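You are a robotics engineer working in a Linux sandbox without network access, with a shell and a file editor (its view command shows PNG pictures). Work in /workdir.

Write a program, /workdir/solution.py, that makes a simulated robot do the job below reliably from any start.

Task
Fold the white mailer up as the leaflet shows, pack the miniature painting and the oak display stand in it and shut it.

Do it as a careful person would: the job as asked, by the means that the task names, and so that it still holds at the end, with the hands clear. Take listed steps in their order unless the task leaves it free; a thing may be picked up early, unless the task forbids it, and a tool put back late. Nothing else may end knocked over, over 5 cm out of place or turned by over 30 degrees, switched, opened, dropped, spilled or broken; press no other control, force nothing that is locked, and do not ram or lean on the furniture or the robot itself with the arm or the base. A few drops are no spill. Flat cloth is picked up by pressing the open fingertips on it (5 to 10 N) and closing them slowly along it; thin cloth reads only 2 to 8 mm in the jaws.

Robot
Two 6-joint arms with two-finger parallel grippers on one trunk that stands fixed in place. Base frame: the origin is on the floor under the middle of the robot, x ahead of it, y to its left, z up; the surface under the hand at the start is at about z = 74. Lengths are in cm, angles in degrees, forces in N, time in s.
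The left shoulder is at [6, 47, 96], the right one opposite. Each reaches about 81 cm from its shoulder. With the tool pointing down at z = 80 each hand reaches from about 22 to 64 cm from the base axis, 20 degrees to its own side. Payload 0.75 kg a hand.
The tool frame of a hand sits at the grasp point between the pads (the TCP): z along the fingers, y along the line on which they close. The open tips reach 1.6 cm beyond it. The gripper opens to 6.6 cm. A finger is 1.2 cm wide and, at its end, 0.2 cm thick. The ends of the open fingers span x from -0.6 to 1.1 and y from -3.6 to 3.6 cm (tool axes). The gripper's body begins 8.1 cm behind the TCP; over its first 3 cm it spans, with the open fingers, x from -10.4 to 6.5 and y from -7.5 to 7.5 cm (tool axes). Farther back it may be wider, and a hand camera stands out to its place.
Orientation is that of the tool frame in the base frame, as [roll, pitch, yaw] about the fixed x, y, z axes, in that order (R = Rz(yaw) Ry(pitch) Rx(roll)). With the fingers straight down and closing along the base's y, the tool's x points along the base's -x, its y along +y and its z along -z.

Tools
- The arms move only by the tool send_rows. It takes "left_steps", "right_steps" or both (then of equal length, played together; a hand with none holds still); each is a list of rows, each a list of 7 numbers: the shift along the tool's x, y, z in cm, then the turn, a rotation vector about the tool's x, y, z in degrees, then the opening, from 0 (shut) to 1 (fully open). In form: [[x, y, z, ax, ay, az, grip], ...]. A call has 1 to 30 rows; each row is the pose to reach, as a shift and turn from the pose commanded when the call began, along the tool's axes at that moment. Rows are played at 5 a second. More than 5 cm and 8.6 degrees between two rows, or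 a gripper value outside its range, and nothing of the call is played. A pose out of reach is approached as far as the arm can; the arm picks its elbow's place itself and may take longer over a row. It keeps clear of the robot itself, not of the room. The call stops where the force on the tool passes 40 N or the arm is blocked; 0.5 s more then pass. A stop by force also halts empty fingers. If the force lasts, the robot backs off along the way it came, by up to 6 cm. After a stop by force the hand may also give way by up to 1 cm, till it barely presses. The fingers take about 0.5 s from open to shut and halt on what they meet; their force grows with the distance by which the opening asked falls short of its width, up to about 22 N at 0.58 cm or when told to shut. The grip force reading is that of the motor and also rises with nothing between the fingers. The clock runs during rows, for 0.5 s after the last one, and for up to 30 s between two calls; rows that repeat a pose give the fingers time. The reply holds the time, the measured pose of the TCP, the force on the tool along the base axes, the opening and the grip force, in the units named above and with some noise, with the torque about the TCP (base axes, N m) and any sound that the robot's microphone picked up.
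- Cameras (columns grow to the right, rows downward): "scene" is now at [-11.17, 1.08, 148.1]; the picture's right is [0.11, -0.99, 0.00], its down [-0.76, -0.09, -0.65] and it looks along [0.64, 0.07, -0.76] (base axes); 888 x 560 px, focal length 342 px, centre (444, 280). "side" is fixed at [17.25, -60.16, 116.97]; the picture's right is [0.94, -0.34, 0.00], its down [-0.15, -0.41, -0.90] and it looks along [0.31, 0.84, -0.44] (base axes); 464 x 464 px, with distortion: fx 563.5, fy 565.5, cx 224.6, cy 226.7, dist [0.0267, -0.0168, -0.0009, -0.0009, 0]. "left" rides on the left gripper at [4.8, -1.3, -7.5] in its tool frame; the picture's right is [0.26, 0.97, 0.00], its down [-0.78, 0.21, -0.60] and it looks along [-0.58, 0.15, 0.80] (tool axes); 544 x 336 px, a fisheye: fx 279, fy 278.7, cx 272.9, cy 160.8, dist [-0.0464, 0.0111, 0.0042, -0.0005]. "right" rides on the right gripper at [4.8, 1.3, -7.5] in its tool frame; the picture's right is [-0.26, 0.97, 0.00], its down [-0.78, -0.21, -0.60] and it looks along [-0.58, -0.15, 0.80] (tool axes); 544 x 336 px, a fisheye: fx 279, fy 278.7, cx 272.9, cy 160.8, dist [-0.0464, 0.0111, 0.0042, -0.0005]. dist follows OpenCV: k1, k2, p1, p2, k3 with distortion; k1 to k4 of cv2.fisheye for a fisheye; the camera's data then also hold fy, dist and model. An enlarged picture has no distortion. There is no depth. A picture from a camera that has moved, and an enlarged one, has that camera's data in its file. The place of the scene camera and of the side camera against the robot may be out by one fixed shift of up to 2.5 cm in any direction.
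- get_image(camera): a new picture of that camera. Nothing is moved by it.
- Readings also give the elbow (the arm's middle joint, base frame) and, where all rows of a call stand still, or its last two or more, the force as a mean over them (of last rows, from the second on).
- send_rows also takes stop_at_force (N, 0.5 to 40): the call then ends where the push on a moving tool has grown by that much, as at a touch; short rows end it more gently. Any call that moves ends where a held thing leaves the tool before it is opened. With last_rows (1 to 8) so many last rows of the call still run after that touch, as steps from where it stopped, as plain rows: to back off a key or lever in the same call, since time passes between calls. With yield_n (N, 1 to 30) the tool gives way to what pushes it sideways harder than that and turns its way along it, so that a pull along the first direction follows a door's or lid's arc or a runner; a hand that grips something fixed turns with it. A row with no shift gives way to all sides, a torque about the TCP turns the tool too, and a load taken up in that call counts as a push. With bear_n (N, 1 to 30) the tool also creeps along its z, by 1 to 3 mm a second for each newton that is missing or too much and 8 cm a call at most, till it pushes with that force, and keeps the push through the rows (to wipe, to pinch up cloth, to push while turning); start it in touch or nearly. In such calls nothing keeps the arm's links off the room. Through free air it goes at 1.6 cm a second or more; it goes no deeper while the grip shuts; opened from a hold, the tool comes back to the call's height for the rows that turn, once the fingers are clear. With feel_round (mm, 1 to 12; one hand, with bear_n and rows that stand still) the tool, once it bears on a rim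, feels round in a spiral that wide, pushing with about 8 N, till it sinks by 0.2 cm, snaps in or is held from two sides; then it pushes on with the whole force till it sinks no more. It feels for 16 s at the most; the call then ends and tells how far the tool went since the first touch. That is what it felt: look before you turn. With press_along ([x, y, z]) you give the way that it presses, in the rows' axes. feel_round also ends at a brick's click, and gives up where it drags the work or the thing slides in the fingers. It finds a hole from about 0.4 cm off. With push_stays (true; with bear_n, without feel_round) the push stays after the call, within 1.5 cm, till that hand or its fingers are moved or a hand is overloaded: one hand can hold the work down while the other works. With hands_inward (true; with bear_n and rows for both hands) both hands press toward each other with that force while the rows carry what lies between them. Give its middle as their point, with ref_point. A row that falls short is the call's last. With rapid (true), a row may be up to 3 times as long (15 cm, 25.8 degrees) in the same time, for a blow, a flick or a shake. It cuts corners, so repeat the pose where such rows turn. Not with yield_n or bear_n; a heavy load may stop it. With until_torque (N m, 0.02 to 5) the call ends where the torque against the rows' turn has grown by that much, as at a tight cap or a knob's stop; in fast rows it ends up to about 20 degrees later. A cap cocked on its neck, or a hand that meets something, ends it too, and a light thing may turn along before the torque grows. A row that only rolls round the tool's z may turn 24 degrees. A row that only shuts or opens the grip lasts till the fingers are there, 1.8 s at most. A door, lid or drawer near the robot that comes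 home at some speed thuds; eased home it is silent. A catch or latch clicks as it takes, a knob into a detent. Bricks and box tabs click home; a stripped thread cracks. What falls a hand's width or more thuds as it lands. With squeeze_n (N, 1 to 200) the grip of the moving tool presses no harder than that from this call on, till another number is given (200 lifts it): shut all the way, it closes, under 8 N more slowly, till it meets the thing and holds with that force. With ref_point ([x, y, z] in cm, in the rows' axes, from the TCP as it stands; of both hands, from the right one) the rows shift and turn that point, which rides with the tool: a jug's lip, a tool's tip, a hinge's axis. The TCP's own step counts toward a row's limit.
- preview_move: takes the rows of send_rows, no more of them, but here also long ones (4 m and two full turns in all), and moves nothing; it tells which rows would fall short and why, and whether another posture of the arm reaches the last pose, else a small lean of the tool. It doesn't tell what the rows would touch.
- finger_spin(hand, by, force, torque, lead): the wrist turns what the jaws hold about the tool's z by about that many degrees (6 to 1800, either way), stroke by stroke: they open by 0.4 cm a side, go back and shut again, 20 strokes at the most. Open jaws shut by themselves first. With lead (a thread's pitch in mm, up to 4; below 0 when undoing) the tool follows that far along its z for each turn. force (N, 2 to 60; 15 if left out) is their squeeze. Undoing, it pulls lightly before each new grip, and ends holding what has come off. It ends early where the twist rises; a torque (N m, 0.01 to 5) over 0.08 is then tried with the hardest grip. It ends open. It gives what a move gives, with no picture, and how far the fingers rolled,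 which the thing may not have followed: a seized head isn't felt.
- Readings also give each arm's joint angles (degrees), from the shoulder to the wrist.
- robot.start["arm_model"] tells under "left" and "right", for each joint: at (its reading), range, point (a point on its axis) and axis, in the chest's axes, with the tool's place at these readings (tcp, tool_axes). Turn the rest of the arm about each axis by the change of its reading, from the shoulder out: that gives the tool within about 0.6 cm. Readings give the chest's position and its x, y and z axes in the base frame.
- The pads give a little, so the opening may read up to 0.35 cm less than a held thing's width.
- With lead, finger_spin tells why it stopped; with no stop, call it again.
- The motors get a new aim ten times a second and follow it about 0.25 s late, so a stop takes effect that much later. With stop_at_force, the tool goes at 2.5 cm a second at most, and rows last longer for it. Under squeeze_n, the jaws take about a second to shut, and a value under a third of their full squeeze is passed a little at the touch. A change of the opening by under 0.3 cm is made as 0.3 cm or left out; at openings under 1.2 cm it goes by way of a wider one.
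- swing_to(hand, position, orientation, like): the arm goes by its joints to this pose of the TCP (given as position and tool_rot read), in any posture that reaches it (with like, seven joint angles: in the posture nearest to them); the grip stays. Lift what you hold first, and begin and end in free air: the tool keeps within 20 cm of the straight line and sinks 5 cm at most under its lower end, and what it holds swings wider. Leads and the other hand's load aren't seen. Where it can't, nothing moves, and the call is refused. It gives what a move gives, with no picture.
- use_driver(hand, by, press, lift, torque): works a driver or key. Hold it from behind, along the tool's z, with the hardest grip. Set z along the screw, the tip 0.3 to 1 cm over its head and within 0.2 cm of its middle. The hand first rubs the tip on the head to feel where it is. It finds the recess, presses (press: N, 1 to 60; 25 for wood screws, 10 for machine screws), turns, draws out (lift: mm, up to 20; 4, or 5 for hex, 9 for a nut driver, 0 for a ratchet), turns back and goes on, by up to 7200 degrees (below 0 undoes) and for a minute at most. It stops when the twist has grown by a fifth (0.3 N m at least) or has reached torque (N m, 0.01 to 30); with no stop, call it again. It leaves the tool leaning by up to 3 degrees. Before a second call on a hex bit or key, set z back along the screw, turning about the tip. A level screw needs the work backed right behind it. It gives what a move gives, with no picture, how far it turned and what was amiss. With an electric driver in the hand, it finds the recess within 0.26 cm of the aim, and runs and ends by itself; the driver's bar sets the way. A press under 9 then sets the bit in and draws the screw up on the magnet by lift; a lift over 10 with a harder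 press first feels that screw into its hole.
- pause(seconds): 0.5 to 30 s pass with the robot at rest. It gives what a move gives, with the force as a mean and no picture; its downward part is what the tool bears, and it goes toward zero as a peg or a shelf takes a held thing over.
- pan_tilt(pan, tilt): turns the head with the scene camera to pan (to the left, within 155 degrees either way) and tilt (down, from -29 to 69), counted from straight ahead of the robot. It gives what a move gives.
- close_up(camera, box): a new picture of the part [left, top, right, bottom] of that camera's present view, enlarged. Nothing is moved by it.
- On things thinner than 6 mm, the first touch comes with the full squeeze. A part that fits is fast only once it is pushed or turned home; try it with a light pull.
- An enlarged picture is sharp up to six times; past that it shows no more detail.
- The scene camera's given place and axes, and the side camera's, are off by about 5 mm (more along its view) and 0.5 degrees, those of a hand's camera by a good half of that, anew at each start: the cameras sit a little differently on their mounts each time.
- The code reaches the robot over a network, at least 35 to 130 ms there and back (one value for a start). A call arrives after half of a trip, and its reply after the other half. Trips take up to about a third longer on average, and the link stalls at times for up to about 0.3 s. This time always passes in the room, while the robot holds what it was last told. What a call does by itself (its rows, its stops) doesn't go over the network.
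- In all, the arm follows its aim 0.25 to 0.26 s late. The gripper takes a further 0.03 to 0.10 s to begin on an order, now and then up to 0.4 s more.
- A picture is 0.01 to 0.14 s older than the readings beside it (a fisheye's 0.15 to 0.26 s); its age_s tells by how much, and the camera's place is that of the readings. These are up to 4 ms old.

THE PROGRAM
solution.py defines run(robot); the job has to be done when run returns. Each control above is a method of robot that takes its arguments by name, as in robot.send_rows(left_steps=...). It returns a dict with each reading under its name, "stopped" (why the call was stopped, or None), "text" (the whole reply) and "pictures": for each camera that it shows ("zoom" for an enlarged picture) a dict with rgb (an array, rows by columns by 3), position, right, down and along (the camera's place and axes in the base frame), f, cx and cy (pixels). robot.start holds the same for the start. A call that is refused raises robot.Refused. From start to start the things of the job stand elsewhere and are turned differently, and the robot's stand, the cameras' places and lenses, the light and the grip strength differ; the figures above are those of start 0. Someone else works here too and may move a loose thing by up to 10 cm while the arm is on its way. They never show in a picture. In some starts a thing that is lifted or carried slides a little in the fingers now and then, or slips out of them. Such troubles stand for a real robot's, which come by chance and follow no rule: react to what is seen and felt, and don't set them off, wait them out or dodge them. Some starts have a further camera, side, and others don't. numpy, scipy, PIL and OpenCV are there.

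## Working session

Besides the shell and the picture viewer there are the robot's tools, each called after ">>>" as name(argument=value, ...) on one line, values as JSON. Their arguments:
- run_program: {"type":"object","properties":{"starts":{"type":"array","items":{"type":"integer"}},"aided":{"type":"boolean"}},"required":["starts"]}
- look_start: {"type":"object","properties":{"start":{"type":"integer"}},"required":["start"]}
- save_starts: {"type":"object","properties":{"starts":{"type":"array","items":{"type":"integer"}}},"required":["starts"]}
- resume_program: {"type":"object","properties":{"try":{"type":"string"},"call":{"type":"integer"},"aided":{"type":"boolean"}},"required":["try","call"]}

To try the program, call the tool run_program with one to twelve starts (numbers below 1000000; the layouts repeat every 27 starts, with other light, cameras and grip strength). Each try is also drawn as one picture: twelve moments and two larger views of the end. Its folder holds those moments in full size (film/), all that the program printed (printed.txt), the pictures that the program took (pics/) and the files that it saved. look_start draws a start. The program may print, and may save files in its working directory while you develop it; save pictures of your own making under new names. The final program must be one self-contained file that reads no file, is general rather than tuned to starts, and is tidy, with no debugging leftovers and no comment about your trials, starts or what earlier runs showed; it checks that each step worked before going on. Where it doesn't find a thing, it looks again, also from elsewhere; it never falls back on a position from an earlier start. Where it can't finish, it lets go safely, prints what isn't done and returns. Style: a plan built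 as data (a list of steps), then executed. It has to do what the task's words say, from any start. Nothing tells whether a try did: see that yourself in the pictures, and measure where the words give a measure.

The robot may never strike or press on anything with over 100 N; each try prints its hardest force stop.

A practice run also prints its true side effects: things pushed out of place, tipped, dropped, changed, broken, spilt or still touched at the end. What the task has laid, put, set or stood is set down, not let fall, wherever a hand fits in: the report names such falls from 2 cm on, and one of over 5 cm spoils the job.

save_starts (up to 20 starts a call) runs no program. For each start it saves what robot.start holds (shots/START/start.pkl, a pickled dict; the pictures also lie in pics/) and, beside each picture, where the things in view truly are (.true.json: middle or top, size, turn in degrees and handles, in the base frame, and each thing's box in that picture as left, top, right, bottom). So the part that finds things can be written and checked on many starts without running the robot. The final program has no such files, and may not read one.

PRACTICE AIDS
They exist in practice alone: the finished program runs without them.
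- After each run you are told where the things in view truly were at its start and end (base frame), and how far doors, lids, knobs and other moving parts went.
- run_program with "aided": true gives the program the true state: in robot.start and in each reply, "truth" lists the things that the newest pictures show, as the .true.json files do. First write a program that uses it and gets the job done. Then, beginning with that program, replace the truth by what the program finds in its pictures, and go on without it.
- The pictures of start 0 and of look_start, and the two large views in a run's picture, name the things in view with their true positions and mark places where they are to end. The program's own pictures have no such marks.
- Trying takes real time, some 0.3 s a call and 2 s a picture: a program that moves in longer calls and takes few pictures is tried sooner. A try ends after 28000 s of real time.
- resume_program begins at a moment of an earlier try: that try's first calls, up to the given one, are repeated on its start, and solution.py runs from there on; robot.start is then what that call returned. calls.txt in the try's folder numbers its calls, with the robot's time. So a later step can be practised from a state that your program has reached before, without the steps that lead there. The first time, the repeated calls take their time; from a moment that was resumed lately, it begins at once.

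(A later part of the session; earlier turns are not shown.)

>>> run_program(starts=[3013,3041,3069,3097,3125,3153,3181,3209,3237,3265,3293,3321])

```text
start 3013: the program ran to its end; ended at 1336 s after 663 calls; force stops 0; side effects: none; picture: runs/082_start3013/film.png
truly, at the start (base frame, cm): white mailer middle [34.3, 12.6, 74.1], turned -111.0 degrees; miniature painting middle [27.1, 37.5, 74.9], turned -57.0 degrees; white mailer inside top [34.7, 12.4, 74.3], turned -111.0 degrees; oak display stand middle [39.7, -15.2, 74.8], turned -173.0 degrees; white mailer left inner wall middle [41.1, 30.1, 74.1], turned to 0.0 degrees (shut 90.0, open 0.0); white mailer left wall top middle [39.9, 27.1, 74.1], turned to 0.0 degrees (shut 90.0, open 0.0); white mailer left outer wall middle [38.8, 24.1, 74.1], turned to 0.0 degrees (shut 90.0, open 0.0); white mailer left front ear middle [30.6, 26.3, 74.1], turned to -0.0 degrees (shut 90.0, open 0.0); white mailer left back ear middle [46.4, 20.3, 74.1], turned to 0.0 degrees (shut 90.0, open 0.0); white mailer right wall top middle [28.8, -2.0, 74.1], turned to 0.0 degrees (shut 90.0, open 0.0); white mailer right inner wall middle [27.6, -5.0, 74.1], turned to 0.0 degrees (shut 90.0, open 0.0); white mailer right outer wall middle [29.9, 1.1, 74.1], turned to -0.0 degrees (shut 90.0, open 0.0); white mailer right front ear middle [22.3, 4.9, 74.1], turned to -0.0 degrees (shut 90.0, open 0.0); white mailer right back ear middle [38.1, -1.2, 74.1], turned to 0.0 degrees (shut 90.0, open 0.0); white mailer front wall middle [26.3, 15.6, 74.1], turned to -0.0 degrees (shut 90.0, open 0.0); white mailer left lid wing middle [54.0, 16.1, 74.1], turned to 0.0 degrees (shut 90.0, open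 0.0)
truly, at the end (base frame, cm): white mailer middle [38.4, 3.1, 74.1], turned -92.0 degrees; miniature painting middle [38.9, 5.9, 75.2], turned 178.0 degrees; white mailer inside top [38.8, 3.1, 74.3], turned -92.0 degrees; oak display stand middle [39.3, -0.3, 75.1], turned -2.0 degrees; white mailer left wall top middle [38.7, 12.1, 80.1], turned to 79.4 degrees (shut 90.0, open 0.0); white mailer left outer wall middle [38.7, 12.4, 77.1], turned to 89.6 degrees (shut 90.0, open 0.0); white mailer left front ear middle [35.5, 12.2, 77.0], turned to 89.5 degrees (shut 90.0, open 0.0); white mailer left inner wall middle [38.7, 11.7, 77.3], turned to 99.8 degrees (shut 90.0, open 0.0); white mailer left lid wing middle [38.7, 11.0, 77.7], turned to 96.5 degrees (shut 90.0, open 0.0); white mailer left back ear middle [41.8, 12.0, 76.9], turned to 89.5 degrees (shut 90.0, open 0.0); white mailer right wall top middle [38.1, -5.9, 80.1], turned to 79.7 degrees (shut 90.0, open 0.0); white mailer right outer wall middle [38.1, -6.3, 77.1], turned to 89.6 degrees (shut 90.0, open 0.0); white mailer right front ear middle [34.9, -5.8, 77.0], turned to 89.5 degrees (shut 90.0, open 0.0); white mailer right inner wall middle [38.1, -5.6, 77.3], turned to 99.5 degrees (shut 90.0, open 0.0); white mailer right back ear middle [41.2, -6.0, 76.9], turned to 89.5 degrees (shut 90.0, open 0.0); white mailer right lid wing middle [38.2, -4.9, 77.7], turned to 94.9 degrees (shut 90.0, open 0.0)
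truly, parts that move: white mailer left inner wall turns from 90 (shut) to 0 (open) degrees: 0 at the start, 0 to 109.8 on the way, 99.8 at the end; white mailer left wall top turns from 90 (shut) to 0 (open) degrees: 0 at the start, 0 to 97.7 on the way, 79.4 at the end; white mailer left outer wall turns from 90 (shut) to 0 (open) degrees: 0 at the start, -0.1 to 90.4 on the way, 89.6 at the end; white mailer left front ear turns from 90 (shut) to 0 (open) degrees: -0 at the start, -5.7 to 141.7 on the way, 89.5 at the end; white mailer left back ear turns from 90 (shut) to 0 (open) degrees: 0 at the start, -4.6 to 140.6 on the way, 89.5 at the end; white mailer right wall top turns from 90 (shut) to 0 (open) degrees: 0 at the start, -0.3 to 97.9 on the way, 79.7 at the end; white mailer right inner wall turns from 90 (shut) to 0 (open) degrees: 0 at the start, 0 to 107.9 on the way, 99.5 at the end; white mailer right outer wall turns from 90 (shut) to 0 (open) degrees: -0 at the start, -0 to 90.4 on the way, 89.6 at the end
The mailer is folded, packed and shut.

start 3041: the program ran to its end; ended at 1318 s after 655 calls; force stops 0; side effects: none; picture: runs/082_start3041/film.png
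truly, at the start (base frame, cm): white mailer middle [29.1, 8.7, 74.1], turned -112.0 degrees; miniature painting middle [42.1, 37.2, 74.9], turned -59.0 degrees; white mailer inside top [29.5, 8.6, 74.3], turned -112.0 degrees; oak display stand middle [39.0, -20.9, 74.8], turned -100.0 degrees; white mailer right wall top middle [23.4, -5.8, 74.1], turned to 0.0 degrees (shut 90.0, open 0.0); white mailer right back ear middle [32.8, -5.1, 74.1], turned to 0.0 degrees (shut 90.0, open 0.0); white mailer right inner wall middle [22.2, -8.8, 74.1], turned to 0.0 degrees (shut 90.0, open 0.0); white mailer right outer wall middle [24.6, -2.7, 74.1], turned to -0.0 degrees (shut 90.0, open 0.0); white mailer left inner wall middle [36.0, 26.2, 74.1], turned to 0.0 degrees (shut 90.0, open 0.0); white mailer left wall top middle [34.8, 23.2, 74.1], turned to 0.0 degrees (shut 90.0, open 0.0); white mailer right lid wing middle [41.2, -7.2, 74.1], turned to 0.0 degrees (shut 90.0, open 0.0); white mailer right front ear middle [17.0, 1.2, 74.1], turned to -0.0 degrees (shut 90.0, open 0.0); white mailer back wall middle [37.1, 5.6, 74.1], turned to -0.0 degrees (shut 90.0, open 0.0); white mailer left outer wall middle [33.6, 20.2, 74.1], turned to -0.0 degrees (shut 90.0, open 0.0); white mailer left back ear middle [41.2, 16.3, 74.1], turned to 0.0 degrees (shut 90.0, open 0.0); white mailer lid middle [45.0, 2.5, 74.1], turned to -0.0 degrees (shut 90.0, open 0.0)
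truly, at the end (base frame, cm): white mailer middle [38.4, 3.4, 74.1], turned -85.0 degrees; miniature painting middle [38.6, 6.4, 75.2], turned -175.0 degrees; white mailer inside top [38.8, 3.4, 74.3], turned -85.0 degrees; oak display stand middle [39.3, -0.1, 75.1], turned -175.0 degrees; white mailer left wall top middle [37.6, 12.4, 80.1], turned to 80.2 degrees (shut 90.0, open 0.0); white mailer left outer wall middle [37.6, 12.7, 77.1], turned to 89.6 degrees (shut 90.0, open 0.0); white mailer left inner wall middle [37.7, 12.0, 77.3], turned to 99.0 degrees (shut 90.0, open 0.0); white mailer left lid wing middle [37.8, 11.5, 77.7], turned to 91.0 degrees (shut 90.0, open 0.0); white mailer left back ear middle [40.7, 12.6, 76.9], turned to 89.5 degrees (shut 90.0, open 0.0); white mailer left front ear middle [34.5, 12.1, 77.0], turned to 89.5 degrees (shut 90.0, open 0.0); white mailer right wall top middle [39.1, -5.6, 80.1], turned to 80.3 degrees (shut 90.0, open 0.0); white mailer right front ear middle [35.9, -5.9, 77.0], turned to 89.5 degrees (shut 90.0, open 0.0); white mailer right outer wall middle [39.1, -6.0, 77.1], turned to 89.6 degrees (shut 90.0, open 0.0); white mailer right inner wall middle [39.1, -5.2, 77.3], turned to 98.9 degrees (shut 90.0, open 0.0); white mailer right lid wing middle [39.1, -4.6, 77.7], turned to 94.6 degrees (shut 90.0, open 0.0); white mailer right back ear middle [42.2, -5.4, 76.9], turned to 89.5 degrees (shut 90.0, open 0.0)
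truly, parts that move: white mailer right wall top turns from 90 (shut) to 0 (open) degrees: 0 at the start, -0.3 to 98 on the way, 80.3 at the end; white mailer right back ear turns from 90 (shut) to 0 (open) degrees: 0 at the start, -1.2 to 134.5 on the way, 89.5 at the end; white mailer right inner wall turns from 90 (shut) to 0 (open) degrees: 0 at the start, 0 to 107.6 on the way, 98.9 at the end; white mailer right outer wall turns from 90 (shut) to 0 (open) degrees: -0 at the start, -0 to 90.4 on the way, 89.6 at the end; white mailer left inner wall turns from 90 (shut) to 0 (open) degrees: 0 at the start, 0 to 110 on the way, 99 at the end; white mailer left wall top turns from 90 (shut) to 0 (open) degrees: 0 at the start, 0 to 97.7 on the way, 80.2 at the end; white mailer right lid wing turns from 90 (shut) to 0 (open) degrees: 0 at the start, 0 to 158.1 on the way, 94.6 at the end; white mailer right front ear turns from 90 (shut) to 0 (open) degrees: -0 at the start, -6.1 to 144.7 on the way, 89.5 at the end
The mailer is folded, packed and shut.

start 3069: the program ran to its end; ended at 1266 s after 650 calls; force stops 0; side effects: none; picture: runs/082_start3069/film.png
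truly, at the start (base frame, cm): white mailer middle [28.9, 15.0, 74.1], turned -122.0 degrees; miniature painting middle [32.8, 42.5, 74.9], turned 77.0 degrees; white mailer inside top [29.3, 14.8, 74.3], turned -122.0 degrees; oak display stand middle [41.1, -13.0, 74.8], turned 19.0 degrees; white mailer right back ear middle [30.0, 0.8, 74.1], turned to 0.0 degrees (shut 90.0, open 0.0); white mailer right outer wall middle [22.4, 4.6, 74.1], turned to -0.0 degrees (shut 90.0, open 0.0); white mailer right wall top middle [20.6, 1.9, 74.1], turned to 0.0 degrees (shut 90.0, open 0.0); white mailer right lid wing middle [37.9, -2.9, 74.1], turned to 0.0 degrees (shut 90.0, open 0.0); white mailer right inner wall middle [18.9, -0.9, 74.1], turned to 0.0 degrees (shut 90.0, open 0.0); white mailer back wall middle [36.2, 10.4, 74.1], turned to -0.0 degrees (shut 90.0, open 0.0); white mailer lid middle [43.3, 5.9, 74.1], turned to -0.0 degrees (shut 90.0, open 0.0); white mailer right front ear middle [15.6, 9.8, 74.1], turned to -0.0 degrees (shut 90.0, open 0.0); white mailer left inner wall middle [39.0, 31.0, 74.1], turned to 0.0 degrees (shut 90.0, open 0.0); white mailer left wall top middle [37.2, 28.2, 74.1], turned to 0.0 degrees (shut 90.0, open 0.0); white mailer front wall middle [21.7, 19.6, 74.1], turned to 0.0 degrees (shut 90.0, open 0.0); white mailer tuck flap middle [50.2, 1.6, 74.1], turned to -0.0 degrees (shut 90.0, open 0.0)
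truly, at the end (base frame, cm): white mailer middle [38.1, 4.9, 74.1], turned -90.0 degrees; miniature painting middle [38.5, 7.9, 75.2], turned -179.0 degrees; white mailer inside top [38.5, 4.9, 74.3], turned -90.0 degrees; oak display stand middle [39.4, 1.8, 75.1], turned -180.0 degrees; white mailer left wall top middle [38.1, 13.9, 80.1], turned to 79.8 degrees (shut 90.0, open 0.0); white mailer left outer wall middle [38.1, 14.3, 77.1], turned to 89.6 degrees (shut 90.0, open 0.0); white mailer left front ear middle [34.9, 13.9, 77.0], turned to 89.5 degrees (shut 90.0, open 0.0); white mailer left inner wall middle [38.1, 13.6, 77.3], turned to 99.4 degrees (shut 90.0, open 0.0); white mailer left lid wing middle [38.1, 12.9, 77.7], turned to 95.7 degrees (shut 90.0, open 0.0); white mailer left back ear middle [41.2, 14.0, 76.9], turned to 89.5 degrees (shut 90.0, open 0.0); paint rag middle [48.6, -49.8, 92.3], its own corners [[48.4, -51.4, 91.4], [41.9, -59.9, 91.1], [35.6, -43.9, 91.6], [59.3, -41.1, 91.3]], 49% lying open; white mailer right wall top middle [38.2, -4.1, 80.1], turned to 81.6 degrees (shut 90.0, open 0.0); white mailer right outer wall middle [38.2, -4.4, 77.1], turned to 89.6 degrees (shut 90.0, open 0.0); white mailer right front ear middle [35.0, -4.1, 77.0], turned to 89.5 degrees (shut 90.0, open 0.0); white mailer right inner wall middle [38.2, -3.7, 77.2], turned to 97.6 degrees (shut 90.0, open 0.0); white mailer right lid wing middle [38.2, -3.0, 77.7], turned to 96.3 degrees (shut 90.0, open 0.0)
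truly, parts that move: white mailer right back ear turns from 90 (shut) to 0 (open) degrees: 0 at the start, -1.2 to 138.7 on the way, 89.5 at the end; white mailer right outer wall turns from 90 (shut) to 0 (open) degrees: -0 at the start, -0 to 90.4 on the way, 89.6 at the end; white mailer right wall top turns from 90 (shut) to 0 (open) degrees: 0 at the start, -0.2 to 98.1 on the way, 81.6 at the end; white mailer right lid wing turns from 90 (shut) to 0 (open) degrees: 0 at the start, -2 to 162 on the way, 96.3 at the end; white mailer right inner wall turns from 90 (shut) to 0 (open) degrees: 0 at the start, 0 to 109.2 on the way, 97.6 at the end; white mailer back wall turns from 90 (shut) to 0 (open) degrees: -0 at the start, -0 to 138.1 on the way, 91.3 at the end; white mailer lid turns from 90 (shut) to 0 (open) degrees: -0 at the start, -2.8 to 91.1 on the way, 91.1 at the end; white mailer right front ear turns from 90 (shut) to 0 (open) degrees: -0 at the start, -6.6 to 137.5 on the way, 89.5 at the end
The mailer is folded, packed and shut.

start 3097: the program ran to its end; ended at 1451 s after 737 calls; force stops 0; side effects: none; picture: runs/082_start3097/film.png
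truly, at the start (base frame, cm): white mailer middle [32.3, 6.8, 74.1], turned -110.0 degrees; miniature painting middle [52.6, 30.0, 74.9], turned 148.0 degrees; white mailer inside top [32.6, 6.7, 74.3], turned -110.0 degrees; oak display stand middle [33.9, -21.3, 74.8], turned -28.0 degrees; white mailer right back ear middle [36.3, -6.9, 74.1], turned to 0.0 degrees (shut 90.0, open 0.0); white mailer right wall top middle [27.0, -7.9, 74.1], turned to 0.0 degrees (shut 90.0, open 0.0); white mailer right outer wall middle [28.1, -4.8, 74.1], turned to -0.0 degrees (shut 90.0, open 0.0); white mailer right inner wall middle [25.9, -10.9, 74.1], turned to 0.0 degrees (shut 90.0, open 0.0); white mailer right lid wing middle [44.9, -8.8, 74.1], turned to 0.0 degrees (shut 90.0, open 0.0); white mailer left inner wall middle [38.7, 24.5, 74.1], turned to 0.0 degrees (shut 90.0, open 0.0); white mailer left wall top middle [37.6, 21.4, 74.1], turned to 0.0 degrees (shut 90.0, open 0.0); white mailer back wall middle [40.4, 3.9, 74.1], turned to -0.0 degrees (shut 90.0, open 0.0); white mailer right front ear middle [20.4, -1.1, 74.1], turned to -0.0 degrees (shut 90.0, open 0.0); white mailer left outer wall middle [36.4, 18.4, 74.1], turned to -0.0 degrees (shut 90.0, open 0.0); white mailer left front ear middle [28.2, 20.5, 74.1], turned to -0.0 degrees (shut 90.0, open 0.0); white mailer lid middle [48.3, 1.0, 74.1], turned to -0.0 degrees (shut 90.0, open 0.0)
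truly, at the end (base frame, cm): white mailer middle [37.5, 4.7, 74.1], turned -89.0 degrees; miniature painting middle [37.9, 7.6, 75.2], turned -179.0 degrees; white mailer inside top [37.9, 4.7, 74.3], turned -89.0 degrees; oak display stand middle [38.7, 1.5, 75.1], turned 1.0 degrees; white mailer left wall top middle [37.3, 13.7, 80.1], turned to 80.8 degrees (shut 90.0, open 0.0); white mailer left outer wall middle [37.3, 14.0, 77.1], turned to 89.6 degrees (shut 90.0, open 0.0); white mailer left front ear middle [34.1, 13.6, 77.0], turned to 89.5 degrees (shut 90.0, open 0.0); white mailer left inner wall middle [37.3, 13.3, 77.3], turned to 98.4 degrees (shut 90.0, open 0.0); white mailer left lid wing middle [37.4, 12.9, 77.7], turned to 89.5 degrees (shut 90.0, open 0.0); white mailer left back ear middle [40.4, 13.7, 76.9], turned to 89.5 degrees (shut 90.0, open 0.0); white mailer right wall top middle [37.8, -4.4, 80.1], turned to 80.3 degrees (shut 90.0, open 0.0); white mailer right outer wall middle [37.8, -4.7, 77.1], turned to 89.6 degrees (shut 90.0, open 0.0); white mailer right front ear middle [34.6, -4.4, 77.0], turned to 89.5 degrees (shut 90.0, open 0.0); white mailer right inner wall middle [37.8, -4.0, 77.3], turned to 98.9 degrees (shut 90.0, open 0.0); white mailer right lid wing middle [37.8, -3.3, 77.7], turned to 96.4 degrees (shut 90.0, open 0.0); white mailer right back ear middle [40.9, -4.3, 76.9], turned to 89.5 degrees (shut 90.0, open 0.0)
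truly, parts that move: white mailer right back ear turns from 90 (shut) to 0 (open) degrees: 0 at the start, -1.3 to 138.7 on the way, 89.5 at the end; white mailer right wall top turns from 90 (shut) to 0 (open) degrees: 0 at the start, -0.1 to 98.8 on the way, 80.3 at the end; white mailer right outer wall turns from 90 (shut) to 0 (open) degrees: -0 at the start, -0.1 to 90.4 on the way, 89.6 at the end; white mailer right inner wall turns from 90 (shut) to 0 (open) degrees: 0 at the start, 0 to 108.3 on the way, 98.9 at the end; white mailer right lid wing turns from 90 (shut) to 0 (open) degrees: 0 at the start, 0 to 161.1 on the way, 96.4 at the end; white mailer left inner wall turns from 90 (shut) to 0 (open) degrees: 0 at the start, 0 to 108.9 on the way, 98.4 at the end; white mailer left wall top turns from 90 (shut) to 0 (open) degrees: 0 at the start, -0.3 to 98 on the way, 80.8 at the end; white mailer back wall turns from 90 (shut) to 0 (open) degrees: -0 at the start, -0 to 138.8 on the way, 91.2 at the end
The mailer is folded, packed and shut.

start 3125: the program ran to its end; ended at 1443 s after 727 calls; force stops 0; side effects: none; picture: runs/082_start3125/film.png
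truly, at the start (base frame, cm): white mailer middle [34.6, 16.7, 74.1], turned -109.0 degrees; miniature painting middle [42.9, 51.7, 74.9], turned -26.0 degrees; white mailer inside top [35.0, 16.5, 74.3], turned -109.0 degrees; oak display stand middle [33.7, -27.3, 74.8], turned 5.0 degrees; white mailer right inner wall middle [28.3, -1.1, 74.1], turned to 0.0 degrees (shut 90.0, open 0.0); white mailer right wall top middle [29.4, 2.0, 74.1], turned to 0.0 degrees (shut 90.0, open 0.0); white mailer right outer wall middle [30.5, 5.1, 74.1], turned to -0.0 degrees (shut 90.0, open 0.0); white mailer left inner wall middle [40.8, 34.4, 74.1], turned to 0.0 degrees (shut 90.0, open 0.0); white mailer left wall top middle [39.8, 31.4, 74.1], turned to 0.0 degrees (shut 90.0, open 0.0); white mailer right back ear middle [38.7, 3.0, 74.1], turned to 0.0 degrees (shut 90.0, open 0.0); white mailer left front ear middle [30.4, 30.3, 74.1], turned to -0.0 degrees (shut 90.0, open 0.0); white mailer right front ear middle [22.8, 8.7, 74.1], turned to -0.0 degrees (shut 90.0, open 0.0); white mailer left outer wall middle [38.7, 28.3, 74.1], turned to -0.0 degrees (shut 90.0, open 0.0); white mailer right lid wing middle [47.3, 1.2, 74.1], turned to 0.0 degrees (shut 90.0, open 0.0); white mailer left back ear middle [46.4, 24.7, 74.1], turned to 0.0 degrees (shut 90.0, open 0.0); white mailer back wall middle [42.7, 13.8, 74.1], turned to -0.0 degrees (shut 90.0, open 0.0)
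truly, at the end (base frame, cm): white mailer middle [38.0, 4.5, 74.1], turned -88.0 degrees; miniature painting middle [38.3, 7.3, 75.2], turned -178.0 degrees; white mailer inside top [38.4, 4.6, 74.3], turned -88.0 degrees; oak display stand middle [39.2, 1.3, 75.1], turned 2.0 degrees; white mailer left wall top middle [37.7, 13.6, 80.1], turned to 79.0 degrees (shut 90.0, open 0.0); white mailer left outer wall middle [37.7, 13.9, 77.1], turned to 89.6 degrees (shut 90.0, open 0.0); white mailer left inner wall middle [37.7, 13.2, 77.3], turned to 100.1 degrees (shut 90.0, open 0.0); white mailer left front ear middle [34.5, 13.4, 77.0], turned to 89.5 degrees (shut 90.0, open 0.0); white mailer left lid wing middle [37.8, 12.5, 77.7], turned to 96.6 degrees (shut 90.0, open 0.0); white mailer left back ear middle [40.8, 13.7, 76.9], turned to 89.5 degrees (shut 90.0, open 0.0); white mailer right wall top middle [38.3, -4.5, 80.1], turned to 79.9 degrees (shut 90.0, open 0.0); white mailer right outer wall middle [38.3, -4.8, 77.1], turned to 89.6 degrees (shut 90.0, open 0.0); white mailer right front ear middle [35.1, -4.6, 77.0], turned to 89.5 degrees (shut 90.0, open 0.0); white mailer right inner wall middle [38.3, -4.1, 77.3], turned to 99.3 degrees (shut 90.0, open 0.0); white mailer right lid wing middle [38.3, -3.4, 77.7], turned to 95.6 degrees (shut 90.0, open 0.0); white mailer right back ear middle [41.4, -4.4, 76.9], turned to 89.5 degrees (shut 90.0, open 0.0)
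truly, parts that move: white mailer right inner wall turns from 90 (shut) to 0 (open) degrees: 0 at the start, 0 to 109.6 on the way, 99.3 at the end; white mailer right wall top turns from 90 (shut) to 0 (open) degrees: 0 at the start, -0.2 to 95.3 on the way, 79.9 at the end; white mailer right outer wall turns from 90 (shut) to 0 (open) degrees: -0 at the start, -0.1 to 90.4 on the way, 89.6 at the end; white mailer left inner wall turns from 90 (shut) to 0 (open) degrees: 0 at the start, 0 to 109.4 on the way, 100.1 at the end; white mailer left wall top turns from 90 (shut) to 0 (open) degrees: 0 at the start, -0.2 to 96.6 on the way, 79 at the end; white mailer right back ear turns from 90 (shut) to 0 (open) degrees: 0 at the start, -1.2 to 135.2 on the way, 89.5 at the end; white mailer left front ear turns from 90 (shut) to 0 (open) degrees: -0 at the start, -6.7 to 146.5 on the way, 89.5 at the end; white mailer right front ear turns from 90 (shut) to 0 (open) degrees: -0 at the start, -6.7 to 146.3 on the way, 89.5 at the end
Try 1 to lift the front wall off the table: the front is at 1 degrees
The mailer is folded, packed and shut.

start 3153: the program ran to its end; ended at 1305 s after 672 calls; force stops 0; side effects: none; picture: runs/082_start3153/film.png
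truly, at the start (base frame, cm): white mailer middle [31.5, 5.0, 74.1], turned -116.0 degrees; miniature painting middle [27.5, 32.6, 74.9], turned 97.0 degrees; white mailer inside top [31.9, 4.8, 74.3], turned -116.0 degrees; oak display stand middle [45.0, -23.4, 74.8], turned -98.0 degrees; white mailer right back ear middle [34.1, -9.1, 74.1], turned to 0.0 degrees (shut 90.0, open 0.0); white mailer back wall middle [39.3, 1.2, 74.1], turned to -0.0 degrees (shut 90.0, open 0.0); white mailer right outer wall middle [26.1, -6.1, 74.1], turned to -0.0 degrees (shut 90.0, open 0.0); white mailer right lid wing middle [42.3, -11.9, 74.1], turned to 0.0 degrees (shut 90.0, open 0.0); white mailer right wall top middle [24.6, -9.0, 74.1], turned to 0.0 degrees (shut 90.0, open 0.0); white mailer lid middle [46.8, -2.5, 74.1], turned to -0.0 degrees (shut 90.0, open 0.0); white mailer right inner wall middle [23.2, -11.9, 74.1], turned to 0.0 degrees (shut 90.0, open 0.0); white mailer right front ear middle [18.9, -1.6, 74.1], turned to -0.0 degrees (shut 90.0, open 0.0); white mailer front wall middle [23.8, 8.7, 74.1], turned to 0.0 degrees (shut 90.0, open 0.0); white mailer left inner wall middle [39.8, 21.9, 74.1], turned to 0.0 degrees (shut 90.0, open 0.0); white mailer left wall top middle [38.4, 19.0, 74.1], turned to 0.0 degrees (shut 90.0, open 0.0); white mailer tuck flap middle [54.1, -6.1, 74.1], turned to -0.0 degrees (shut 90.0, open 0.0)
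truly, at the end (base frame, cm): white mailer middle [37.1, 4.7, 74.1], turned -88.0 degrees; miniature painting middle [37.4, 7.8, 75.2], turned 2.0 degrees; white mailer inside top [37.5, 4.7, 74.3], turned -88.0 degrees; oak display stand middle [38.3, 1.8, 75.1], turned -178.0 degrees; white mailer left wall top middle [36.8, 13.7, 80.1], turned to 80.1 degrees (shut 90.0, open 0.0); white mailer left outer wall middle [36.8, 14.1, 77.1], turned to 89.6 degrees (shut 90.0, open 0.0); white mailer left inner wall middle [36.8, 13.4, 77.3], turned to 99.1 degrees (shut 90.0, open 0.0); white mailer left front ear middle [33.6, 13.6, 77.0], turned to 89.5 degrees (shut 90.0, open 0.0); white mailer left lid wing middle [36.9, 12.7, 77.7], turned to 96.5 degrees (shut 90.0, open 0.0); white mailer left back ear middle [39.9, 13.8, 76.9], turned to 89.5 degrees (shut 90.0, open 0.0); white mailer right wall top middle [37.4, -4.3, 80.1], turned to 80.2 degrees (shut 90.0, open 0.0); white mailer right outer wall middle [37.4, -4.6, 77.1], turned to 89.6 degrees (shut 90.0, open 0.0); white mailer right front ear middle [34.2, -4.4, 77.0], turned to 89.5 degrees (shut 90.0, open 0.0); white mailer right inner wall middle [37.3, -3.9, 77.3], turned to 99.0 degrees (shut 90.0, open 0.0); white mailer right back ear middle [40.4, -4.2, 76.9], turned to 89.5 degrees (shut 90.0, open 0.0); white mailer right lid wing middle [37.4, -3.3, 77.7], turned to 95.9 degrees (shut 90.0, open 0.0)
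truly, parts that move: white mailer right back ear turns from 90 (shut) to 0 (open) degrees: 0 at the start, -1.3 to 140.9 on the way, 89.5 at the end; white mailer back wall turns from 90 (shut) to 0 (open) degrees: -0 at the start, -0 to 139.6 on the way, 91.2 at the end; white mailer right outer wall turns from 90 (shut) to 0 (open) degrees: -0 at the start, -0 to 90.4 on the way, 89.6 at the end; white mailer right lid wing turns from 90 (shut) to 0 (open) degrees: 0 at the start, -0.8 to 160.3 on the way, 95.9 at the end; white mailer right wall top turns from 90 (shut) to 0 (open) degrees: 0 at the start, -0.2 to 98.7 on the way, 80.2 at the end; white mailer lid turns from 90 (shut) to 0 (open) degrees: -0 at the start, -2.2 to 91.2 on the way, 91.1 at the end; white mailer right inner wall turns from 90 (shut) to 0 (open) degrees: 0 at the start, 0 to 108.3 on the way, 99 at the end; white mailer right front ear turns from 90 (shut) to 0 (open) degrees: -0 at the start, -7.1 to 143.1 on the way, 89.5 at the end
The mailer is folded, packed and shut.

start 3181: the program ran to its end; ended at 1293 s after 647 calls; force stops 0; side effects: none; picture: runs/082_start3181/film.png
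truly, at the start (base frame, cm): white mailer middle [32.5, 12.2, 74.1], turned -95.0 degrees; miniature painting middle [48.7, 51.2, 74.9], turned -148.0 degrees; white mailer inside top [32.9, 12.2, 74.3], turned -95.0 degrees; oak display stand middle [41.1, -14.8, 74.8], turned -143.0 degrees; white mailer right wall top middle [31.0, -3.3, 74.1], turned to 0.0 degrees (shut 90.0, open 0.0); white mailer right outer wall middle [31.3, 0.0, 74.1], turned to -0.0 degrees (shut 90.0, open 0.0); white mailer right back ear middle [39.8, 0.0, 74.1], turned to 0.0 degrees (shut 90.0, open 0.0); white mailer right inner wall middle [30.7, -6.5, 74.1], turned to 0.0 degrees (shut 90.0, open 0.0); white mailer right front ear middle [23.0, 1.6, 74.1], turned to -0.0 degrees (shut 90.0, open 0.0); white mailer right lid wing middle [48.6, 0.3, 74.1], turned to 0.0 degrees (shut 90.0, open 0.0); white mailer back wall middle [41.1, 11.4, 74.1], turned to -0.0 degrees (shut 90.0, open 0.0); white mailer front wall middle [24.0, 13.0, 74.1], turned to 0.0 degrees (shut 90.0, open 0.0); white mailer lid middle [49.5, 10.6, 74.1], turned to -0.0 degrees (shut 90.0, open 0.0); white mailer left inner wall middle [34.3, 30.9, 74.1], turned to 0.0 degrees (shut 90.0, open 0.0); white mailer left wall top middle [34.0, 27.7, 74.1], turned to 0.0 degrees (shut 90.0, open 0.0); white mailer tuck flap middle [57.5, 9.8, 74.1], turned to -0.0 degrees (shut 90.0, open 0.0)
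truly, at the end (base frame, cm): white mailer middle [37.5, 3.8, 74.1], turned -88.0 degrees; miniature painting middle [37.7, 6.7, 75.2], turned 2.0 degrees; white mailer inside top [37.9, 3.8, 74.3], turned -88.0 degrees; oak display stand middle [38.6, 0.3, 75.1], turned 2.0 degrees; white mailer left wall top middle [37.2, 12.8, 80.1], turned to 79.8 degrees (shut 90.0, open 0.0); white mailer left outer wall middle [37.2, 13.1, 77.1], turned to 89.6 degrees (shut 90.0, open 0.0); white mailer left front ear middle [34.0, 12.7, 77.0], turned to 89.5 degrees (shut 90.0, open 0.0); white mailer left inner wall middle [37.3, 12.4, 77.3], turned to 99.4 degrees (shut 90.0, open 0.0); white mailer left lid wing middle [37.3, 11.8, 77.7], turned to 94.2 degrees (shut 90.0, open 0.0); white mailer left back ear middle [40.3, 12.9, 76.9], turned to 89.5 degrees (shut 90.0, open 0.0); white mailer right wall top middle [37.7, -5.2, 80.1], turned to 80.5 degrees (shut 90.0, open 0.0); white mailer right outer wall middle [37.7, -5.6, 77.1], turned to 89.6 degrees (shut 90.0, open 0.0); white mailer right front ear middle [34.5, -5.3, 77.0], turned to 89.5 degrees (shut 90.0, open 0.0); white mailer right inner wall middle [37.7, -4.9, 77.3], turned to 98.7 degrees (shut 90.0, open 0.0); white mailer right lid wing middle [37.8, -4.3, 77.7], turned to 94.3 degrees (shut 90.0, open 0.0); white mailer right back ear middle [40.8, -5.2, 76.9], turned to 89.5 degrees (shut 90.0, open 0.0)
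truly, parts that move: white mailer right wall top turns from 90 (shut) to 0 (open) degrees: 0 at the start, -0.2 to 98.2 on the way, 80.5 at the end; white mailer right outer wall turns from 90 (shut) to 0 (open) degrees: -0 at the start, -0.1 to 90.4 on the way, 89.6 at the end; white mailer right back ear turns from 90 (shut) to 0 (open) degrees: 0 at the start, -1.2 to 136.2 on the way, 89.5 at the end; white mailer right inner wall turns from 90 (shut) to 0 (open) degrees: 0 at the start, 0 to 107.8 on the way, 98.7 at the end; white mailer right front ear turns from 90 (shut) to 0 (open) degrees: -0 at the start, -6.7 to 147 on the way, 89.5 at the end; white mailer right lid wing turns from 90 (shut) to 0 (open) degrees: 0 at the start, 0 to 157.6 on the way, 94.3 at the end; white mailer back wall turns from 90 (shut) to 0 (open) degrees: -0 at the start, -0.1 to 138.9 on the way, 91.2 at the end; white mailer front wall turns from 90 (shut) to 0 (open) degrees: 0 at the start, 0 to 139.6 on the way, 89.2 at the end
The mailer is folded, packed and shut.

start 3209: the program ran to its end; ended at 1319 s after 660 calls; force stops 0; side effects: none; picture: runs/082_start3209/film.png
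truly, at the start (base frame, cm): white mailer middle [29.7, 11.9, 74.1], turned -56.0 degrees; miniature painting middle [37.8, 42.6, 74.9], turned -68.0 degrees; white mailer inside top [30.0, 12.1, 74.3], turned -56.0 degrees; oak display stand middle [28.2, -10.3, 74.8], turned -159.0 degrees; white mailer right outer wall middle [36.6, 1.7, 74.1], turned to -0.0 degrees (shut 90.0, open 0.0); white mailer right wall top middle [38.4, -1.0, 74.1], turned to 0.0 degrees (shut 90.0, open 0.0); white mailer right front ear middle [29.1, -2.3, 74.1], turned to -0.0 degrees (shut 90.0, open 0.0); white mailer right inner wall middle [40.2, -3.7, 74.1], turned to 0.0 degrees (shut 90.0, open 0.0); white mailer right back ear middle [43.1, 7.1, 74.1], turned to 0.0 degrees (shut 90.0, open 0.0); white mailer front wall middle [22.6, 7.1, 74.1], turned to 0.0 degrees (shut 90.0, open 0.0); white mailer back wall middle [36.8, 16.7, 74.1], turned to -0.0 degrees (shut 90.0, open 0.0); white mailer right lid wing middle [49.7, 12.9, 74.1], turned to 0.0 degrees (shut 90.0, open 0.0); white mailer left lid wing middle [38.1, 30.1, 74.1], turned to 0.0 degrees (shut 90.0, open 0.0); white mailer lid middle [43.8, 21.4, 74.1], turned to -0.0 degrees (shut 90.0, open 0.0); white mailer left front ear middle [16.3, 16.7, 74.1], turned to -0.0 degrees (shut 90.0, open 0.0); white mailer left outer wall middle [22.8, 22.1, 74.1], turned to -0.0 degrees (shut 90.0, open 0.0)
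truly, at the end (base frame, cm): white mailer middle [37.5, 3.6, 74.1], turned -88.0 degrees; miniature painting middle [37.9, 6.2, 75.2], turned -179.0 degrees; white mailer inside top [37.9, 3.6, 74.3], turned -88.0 degrees; oak display stand middle [38.6, 0.2, 75.1], turned -179.0 degrees; white mailer left wall top middle [37.3, 12.6, 80.1], turned to 80.7 degrees (shut 90.0, open 0.0); white mailer left outer wall middle [37.3, 12.9, 77.1], turned to 89.6 degrees (shut 90.0, open 0.0); white mailer left front ear middle [34.1, 12.5, 77.0], turned to 89.5 degrees (shut 90.0, open 0.0); white mailer left inner wall middle [37.3, 12.2, 77.3], turned to 98.5 degrees (shut 90.0, open 0.0); white mailer left lid wing middle [37.3, 11.6, 77.7], turned to 95.5 degrees (shut 90.0, open 0.0); white mailer left back ear middle [40.4, 12.7, 76.9], turned to 89.5 degrees (shut 90.0, open 0.0); white mailer right wall top middle [37.8, -5.4, 80.1], turned to 80.2 degrees (shut 90.0, open 0.0); white mailer right outer wall middle [37.8, -5.8, 77.1], turned to 89.6 degrees (shut 90.0, open 0.0); white mailer right front ear middle [34.6, -5.5, 77.0], turned to 89.5 degrees (shut 90.0, open 0.0); white mailer right inner wall middle [37.8, -5.0, 77.3], turned to 99.0 degrees (shut 90.0, open 0.0); white mailer right lid wing middle [37.8, -4.4, 77.7], turned to 94.9 degrees (shut 90.0, open 0.0); white mailer right back ear middle [40.9, -5.3, 76.9], turned to 89.5 degrees (shut 90.0, open 0.0)
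truly, parts that move: white mailer right outer wall turns from 90 (shut) to 0 (open) degrees: -0 at the start, -0 to 90.4 on the way, 89.6 at the end; white mailer right wall top turns from 90 (shut) to 0 (open) degrees: 0 at the start, -0.2 to 98.1 on the way, 80.2 at the end; white mailer right front ear turns from 90 (shut) to 0 (open) degrees: -0 at the start, -6.6 to 147.6 on the way, 89.5 at the end; white mailer right inner wall turns from 90 (shut) to 0 (open) degrees: 0 at the start, 0 to 107.9 on the way, 99 at the end; white mailer right back ear turns from 90 (shut) to 0 (open) degrees: 0 at the start, -1.3 to 136.1 on the way, 89.5 at the end; white mailer front wall turns from 90 (shut) to 0 (open) degrees: 0 at the start, 0 to 139.2 on the way, 89.2 at the end; white mailer back wall turns from 90 (shut) to 0 (open) degrees: -0 at the start, -0 to 139.7 on the way, 91.3 at the end; white mailer right lid wing turns from 90 (shut) to 0 (open) degrees: 0 at the start, 0 to 158.6 on the way, 94.9 at the end
The mailer is folded, packed and shut.

start 3237: the program ran to its end; ended at 1292 s after 672 calls; force stops 0; side effects: none; picture: runs/082_start3237/film.png
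truly, at the start (base frame, cm): white mailer middle [33.0, 16.0, 74.1], turned -119.0 degrees; miniature painting middle [39.3, 50.3, 74.9], turned 8.0 degrees; white mailer inside top [33.3, 15.8, 74.3], turned -119.0 degrees; oak display stand middle [35.1, -12.1, 74.8], turned 159.0 degrees; white mailer right wall top middle [25.5, 2.3, 74.1], turned to 0.0 degrees (shut 90.0, open 0.0); white mailer right outer wall middle [27.1, 5.2, 74.1], turned to -0.0 degrees (shut 90.0, open 0.0); white mailer right inner wall middle [24.0, -0.6, 74.1], turned to 0.0 degrees (shut 90.0, open 0.0); white mailer right back ear middle [34.9, 1.8, 74.1], turned to 0.0 degrees (shut 90.0, open 0.0); white mailer right front ear middle [20.1, 9.9, 74.1], turned to -0.0 degrees (shut 90.0, open 0.0); white mailer left front ear middle [31.1, 30.1, 74.1], turned to -0.0 degrees (shut 90.0, open 0.0); white mailer right lid wing middle [43.1, -1.3, 74.1], turned to 0.0 degrees (shut 90.0, open 0.0); white mailer left inner wall middle [42.0, 32.5, 74.1], turned to 0.0 degrees (shut 90.0, open 0.0); white mailer left wall top middle [40.5, 29.6, 74.1], turned to 0.0 degrees (shut 90.0, open 0.0); white mailer back wall middle [40.6, 11.8, 74.1], turned to -0.0 degrees (shut 90.0, open 0.0); white mailer left outer wall middle [38.9, 26.8, 74.1], turned to -0.0 degrees (shut 90.0, open 0.0); white mailer front wall middle [25.5, 20.1, 74.1], turned to 0.0 degrees (shut 90.0, open 0.0)
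truly, at the end (base frame, cm): white mailer middle [37.7, 3.9, 74.1], turned -90.0 degrees; miniature painting middle [38.1, 7.2, 75.2], turned -180.0 degrees; white mailer inside top [38.1, 3.9, 74.3], turned -90.0 degrees; oak display stand middle [38.7, 0.6, 75.1], turned 0.0 degrees; white mailer left wall top middle [37.8, 12.9, 80.1], turned to 80.9 degrees (shut 90.0, open 0.0); white mailer left outer wall middle [37.8, 13.3, 77.1], turned to 89.6 degrees (shut 90.0, open 0.0); white mailer left front ear middle [34.6, 12.9, 77.0], turned to 89.5 degrees (shut 90.0, open 0.0); white mailer left inner wall middle [37.8, 12.6, 77.3], turned to 98.3 degrees (shut 90.0, open 0.0); white mailer left lid wing middle [37.8, 11.9, 77.7], turned to 96.2 degrees (shut 90.0, open 0.0); white mailer left back ear middle [40.9, 12.9, 76.9], turned to 89.5 degrees (shut 90.0, open 0.0); white mailer right wall top middle [37.7, -5.1, 80.1], turned to 80.7 degrees (shut 90.0, open 0.0); white mailer right outer wall middle [37.7, -5.4, 77.1], turned to 89.6 degrees (shut 90.0, open 0.0); white mailer right front ear middle [34.5, -5.1, 77.0], turned to 89.5 degrees (shut 90.0, open 0.0); white mailer right inner wall middle [37.7, -4.7, 77.3], turned to 98.5 degrees (shut 90.0, open 0.0); white mailer right back ear middle [40.8, -5.1, 76.9], turned to 89.5 degrees (shut 90.0, open 0.0); white mailer right lid wing middle [37.7, -4.1, 77.7], turned to 95.9 degrees (shut 90.0, open 0.0)
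truly, parts that move: white mailer right wall top turns from 90 (shut) to 0 (open) degrees: 0 at the start, -0.1 to 98.1 on the way, 80.7 at the end; white mailer right outer wall turns from 90 (shut) to 0 (open) degrees: -0 at the start, -0.1 to 90.3 on the way, 89.6 at the end; white mailer right inner wall turns from 90 (shut) to 0 (open) degrees: 0 at the start, 0 to 109.2 on the way, 98.5 at the end; white mailer right back ear turns from 90 (shut) to 0 (open) degrees: 0 at the start, -1.2 to 137.6 on the way, 89.5 at the end; white mailer right front ear turns from 90 (shut) to 0 (open) degrees: -0 at the start, -6.7 to 139.4 on the way, 89.5 at the end; white mailer left front ear turns from 90 (shut) to 0 (open) degrees: -0 at the start, -6.7 to 143.2 on the way, 89.5 at the end; white mailer right lid wing turns from 90 (shut) to 0 (open) degrees: 0 at the start, -2.5 to 160.2 on the way, 95.9 at the end; white mailer left inner wall turns from 90 (shut) to 0 (open) degrees: 0 at the start, 0 to 109.6 on the way, 98.3 at the end
The mailer is folded, packed and shut.

start 3265: the program ran to its end; ended at 1438 s after 757 calls; force stops 0; side effects: none; picture: runs/082_start3265/film.png
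truly, at the start (base frame, cm): white mailer middle [37.2, 8.6, 74.1], turned -58.0 degrees; miniature painting middle [35.9, 40.5, 74.9], turned -13.0 degrees; white mailer inside top [37.5, 8.8, 74.3], turned -58.0 degrees; oak display stand middle [31.2, -18.1, 74.8], turned 98.0 degrees; white mailer right front ear middle [36.1, -5.7, 74.1], turned to -0.0 degrees (shut 90.0, open 0.0); white mailer left lid wing middle [46.2, 26.4, 74.1], turned to 0.0 degrees (shut 90.0, open 0.0); white mailer right outer wall middle [43.7, -1.9, 74.1], turned to -0.0 degrees (shut 90.0, open 0.0); white mailer right wall top middle [45.4, -4.7, 74.1], turned to 0.0 degrees (shut 90.0, open 0.0); white mailer right inner wall middle [47.1, -7.4, 74.1], turned to 0.0 degrees (shut 90.0, open 0.0); white mailer front wall middle [29.9, 4.0, 74.1], turned to 0.0 degrees (shut 90.0, open 0.0); white mailer left back ear middle [38.2, 22.8, 74.1], turned to 0.0 degrees (shut 90.0, open 0.0); white mailer tuck flap middle [58.5, 21.9, 74.1], turned to -0.0 degrees (shut 90.0, open 0.0); white mailer lid middle [51.6, 17.6, 74.1], turned to -0.0 degrees (shut 90.0, open 0.0); white mailer right back ear middle [50.4, 3.3, 74.1], turned to 0.0 degrees (shut 90.0, open 0.0); white mailer back wall middle [44.5, 13.1, 74.1], turned to -0.0 degrees (shut 90.0, open 0.0); white mailer left wall top middle [28.9, 21.8, 74.1], turned to 0.0 degrees (shut 90.0, open 0.0)
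truly, at the end (base frame, cm): white mailer middle [37.8, 3.4, 74.1], turned -89.0 degrees; miniature painting middle [38.2, 6.3, 75.2], turned -179.0 degrees; white mailer inside top [38.2, 3.4, 74.3], turned -89.0 degrees; oak display stand middle [39.0, -0.1, 75.1], turned 0.0 degrees; white mailer left wall top middle [37.7, 12.4, 80.1], turned to 80.2 degrees (shut 90.0, open 0.0); white mailer left outer wall middle [37.7, 12.7, 77.1], turned to 89.6 degrees (shut 90.0, open 0.0); white mailer left front ear middle [34.5, 12.3, 77.0], turned to 89.5 degrees (shut 90.0, open 0.0); white mailer left inner wall middle [37.7, 12.0, 77.3], turned to 99.0 degrees (shut 90.0, open 0.0); white mailer left lid wing middle [37.8, 11.4, 77.7], turned to 95.6 degrees (shut 90.0, open 0.0); white mailer left back ear middle [40.8, 12.4, 76.9], turned to 89.5 degrees (shut 90.0, open 0.0); white mailer right wall top middle [38.0, -5.7, 80.1], turned to 81.0 degrees (shut 90.0, open 0.0); white mailer right outer wall middle [38.0, -6.0, 77.1], turned to 89.6 degrees (shut 90.0, open 0.0); white mailer right front ear middle [34.8, -5.7, 77.0], turned to 89.5 degrees (shut 90.0, open 0.0); white mailer right inner wall middle [38.0, -5.3, 77.3], turned to 98.2 degrees (shut 90.0, open 0.0); white mailer right lid wing middle [38.0, -4.6, 77.7], turned to 95.4 degrees (shut 90.0, open 0.0); white mailer right back ear middle [41.1, -5.6, 76.9], turned to 89.5 degrees (shut 90.0, open 0.0)
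truly, parts that move: white mailer right front ear turns from 90 (shut) to 0 (open) degrees: -0 at the start, -6.4 to 137.5 on the way, 89.5 at the end; white mailer left lid wing turns from 90 (shut) to 0 (open) degrees: 0 at the start, -22.3 to 159.6 on the way, 95.6 at the end; white mailer right outer wall turns from 90 (shut) to 0 (open) degrees: -0 at the start, -0.1 to 90.4 on the way, 89.6 at the end; white mailer right wall top turns from 90 (shut) to 0 (open) degrees: 0 at the start, -0.3 to 98.1 on the way, 81 at the end; white mailer right inner wall turns from 90 (shut) to 0 (open) degrees: 0 at the start, 0 to 107.6 on the way, 98.2 at the end; white mailer front wall turns from 90 (shut) to 0 (open) degrees: 0 at the start, 0 to 139.1 on the way, 89.2 at the end; white mailer left back ear turns from 90 (shut) to 0 (open) degrees: 0 at the start, -5.5 to 135.5 on the way, 89.5 at the end; white mailer tuck flap turns from 90 (shut) to 0 (open) degrees: -0 at the start, -0 to 129.8 on the way, 88.4 at the end
Try 1 to raise the front wall: the front is at 52 degrees
The mailer is folded, packed and shut.

start 3293: the program ran to its end; ended at 1270 s after 649 calls; force stops 0; side effects: none; picture: runs/082_start3293/film.png
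truly, at the start (base frame, cm): white mailer middle [32.1, 15.6, 74.1], turned -105.0 degrees; miniature painting middle [34.7, 47.0, 74.9], turned -89.0 degrees; white mailer inside top [32.5, 15.5, 74.3], turned -105.0 degrees; oak display stand middle [47.3, -10.4, 74.8], turned -176.0 degrees; white mailer right wall top middle [28.2, 0.5, 74.1], turned to 0.0 degrees (shut 90.0, open 0.0); white mailer right outer wall middle [29.0, 3.7, 74.1], turned to -0.0 degrees (shut 90.0, open 0.0); white mailer right inner wall middle [27.4, -2.6, 74.1], turned to 0.0 degrees (shut 90.0, open 0.0); white mailer left inner wall middle [36.9, 33.8, 74.1], turned to 0.0 degrees (shut 90.0, open 0.0); white mailer right back ear middle [37.4, 2.3, 74.1], turned to 0.0 degrees (shut 90.0, open 0.0); white mailer left wall top middle [36.1, 30.6, 74.1], turned to 0.0 degrees (shut 90.0, open 0.0); white mailer right front ear middle [21.0, 6.6, 74.1], turned to -0.0 degrees (shut 90.0, open 0.0); white mailer left outer wall middle [35.3, 27.5, 74.1], turned to -0.0 degrees (shut 90.0, open 0.0); white mailer left front ear middle [26.9, 28.8, 74.1], turned to -0.0 degrees (shut 90.0, open 0.0); white mailer right lid wing middle [46.1, 1.2, 74.1], turned to 0.0 degrees (shut 90.0, open 0.0); white mailer back wall middle [40.5, 13.4, 74.1], turned to -0.0 degrees (shut 90.0, open 0.0); white mailer front wall middle [23.9, 17.7, 74.1], turned to 0.0 degrees (shut 90.0, open 0.0)
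truly, at the end (base frame, cm): white mailer middle [38.4, 4.7, 74.1], turned -90.0 degrees; miniature painting middle [38.9, 7.6, 75.2], turned 180.0 degrees; white mailer inside top [38.8, 4.7, 74.3], turned -90.0 degrees; oak display stand middle [39.5, 1.5, 75.1], turned -1.0 degrees; white mailer left wall top middle [38.5, 13.7, 80.1], turned to 79.7 degrees (shut 90.0, open 0.0); white mailer left outer wall middle [38.5, 14.1, 77.1], turned to 89.6 degrees (shut 90.0, open 0.0); white mailer left front ear middle [35.3, 13.8, 77.0], turned to 89.5 degrees (shut 90.0, open 0.0); white mailer left inner wall middle [38.5, 13.4, 77.3], turned to 99.5 degrees (shut 90.0, open 0.0); white mailer left lid wing middle [38.5, 12.8, 77.7], turned to 94.5 degrees (shut 90.0, open 0.0); white mailer left back ear middle [41.6, 13.7, 76.9], turned to 89.5 degrees (shut 90.0, open 0.0); white mailer right wall top middle [38.4, -4.3, 80.1], turned to 80.6 degrees (shut 90.0, open 0.0); white mailer right outer wall middle [38.4, -4.6, 77.1], turned to 89.6 degrees (shut 90.0, open 0.0); white mailer right front ear middle [35.2, -4.3, 77.0], turned to 89.5 degrees (shut 90.0, open 0.0); white mailer right inner wall middle [38.4, -3.9, 77.3], turned to 98.6 degrees (shut 90.0, open 0.0); white mailer right back ear middle [41.5, -4.3, 76.9], turned to 89.5 degrees (shut 90.0, open 0.0); white mailer right lid wing middle [38.4, -3.3, 77.7], turned to 95.2 degrees (shut 90.0, open 0.0)
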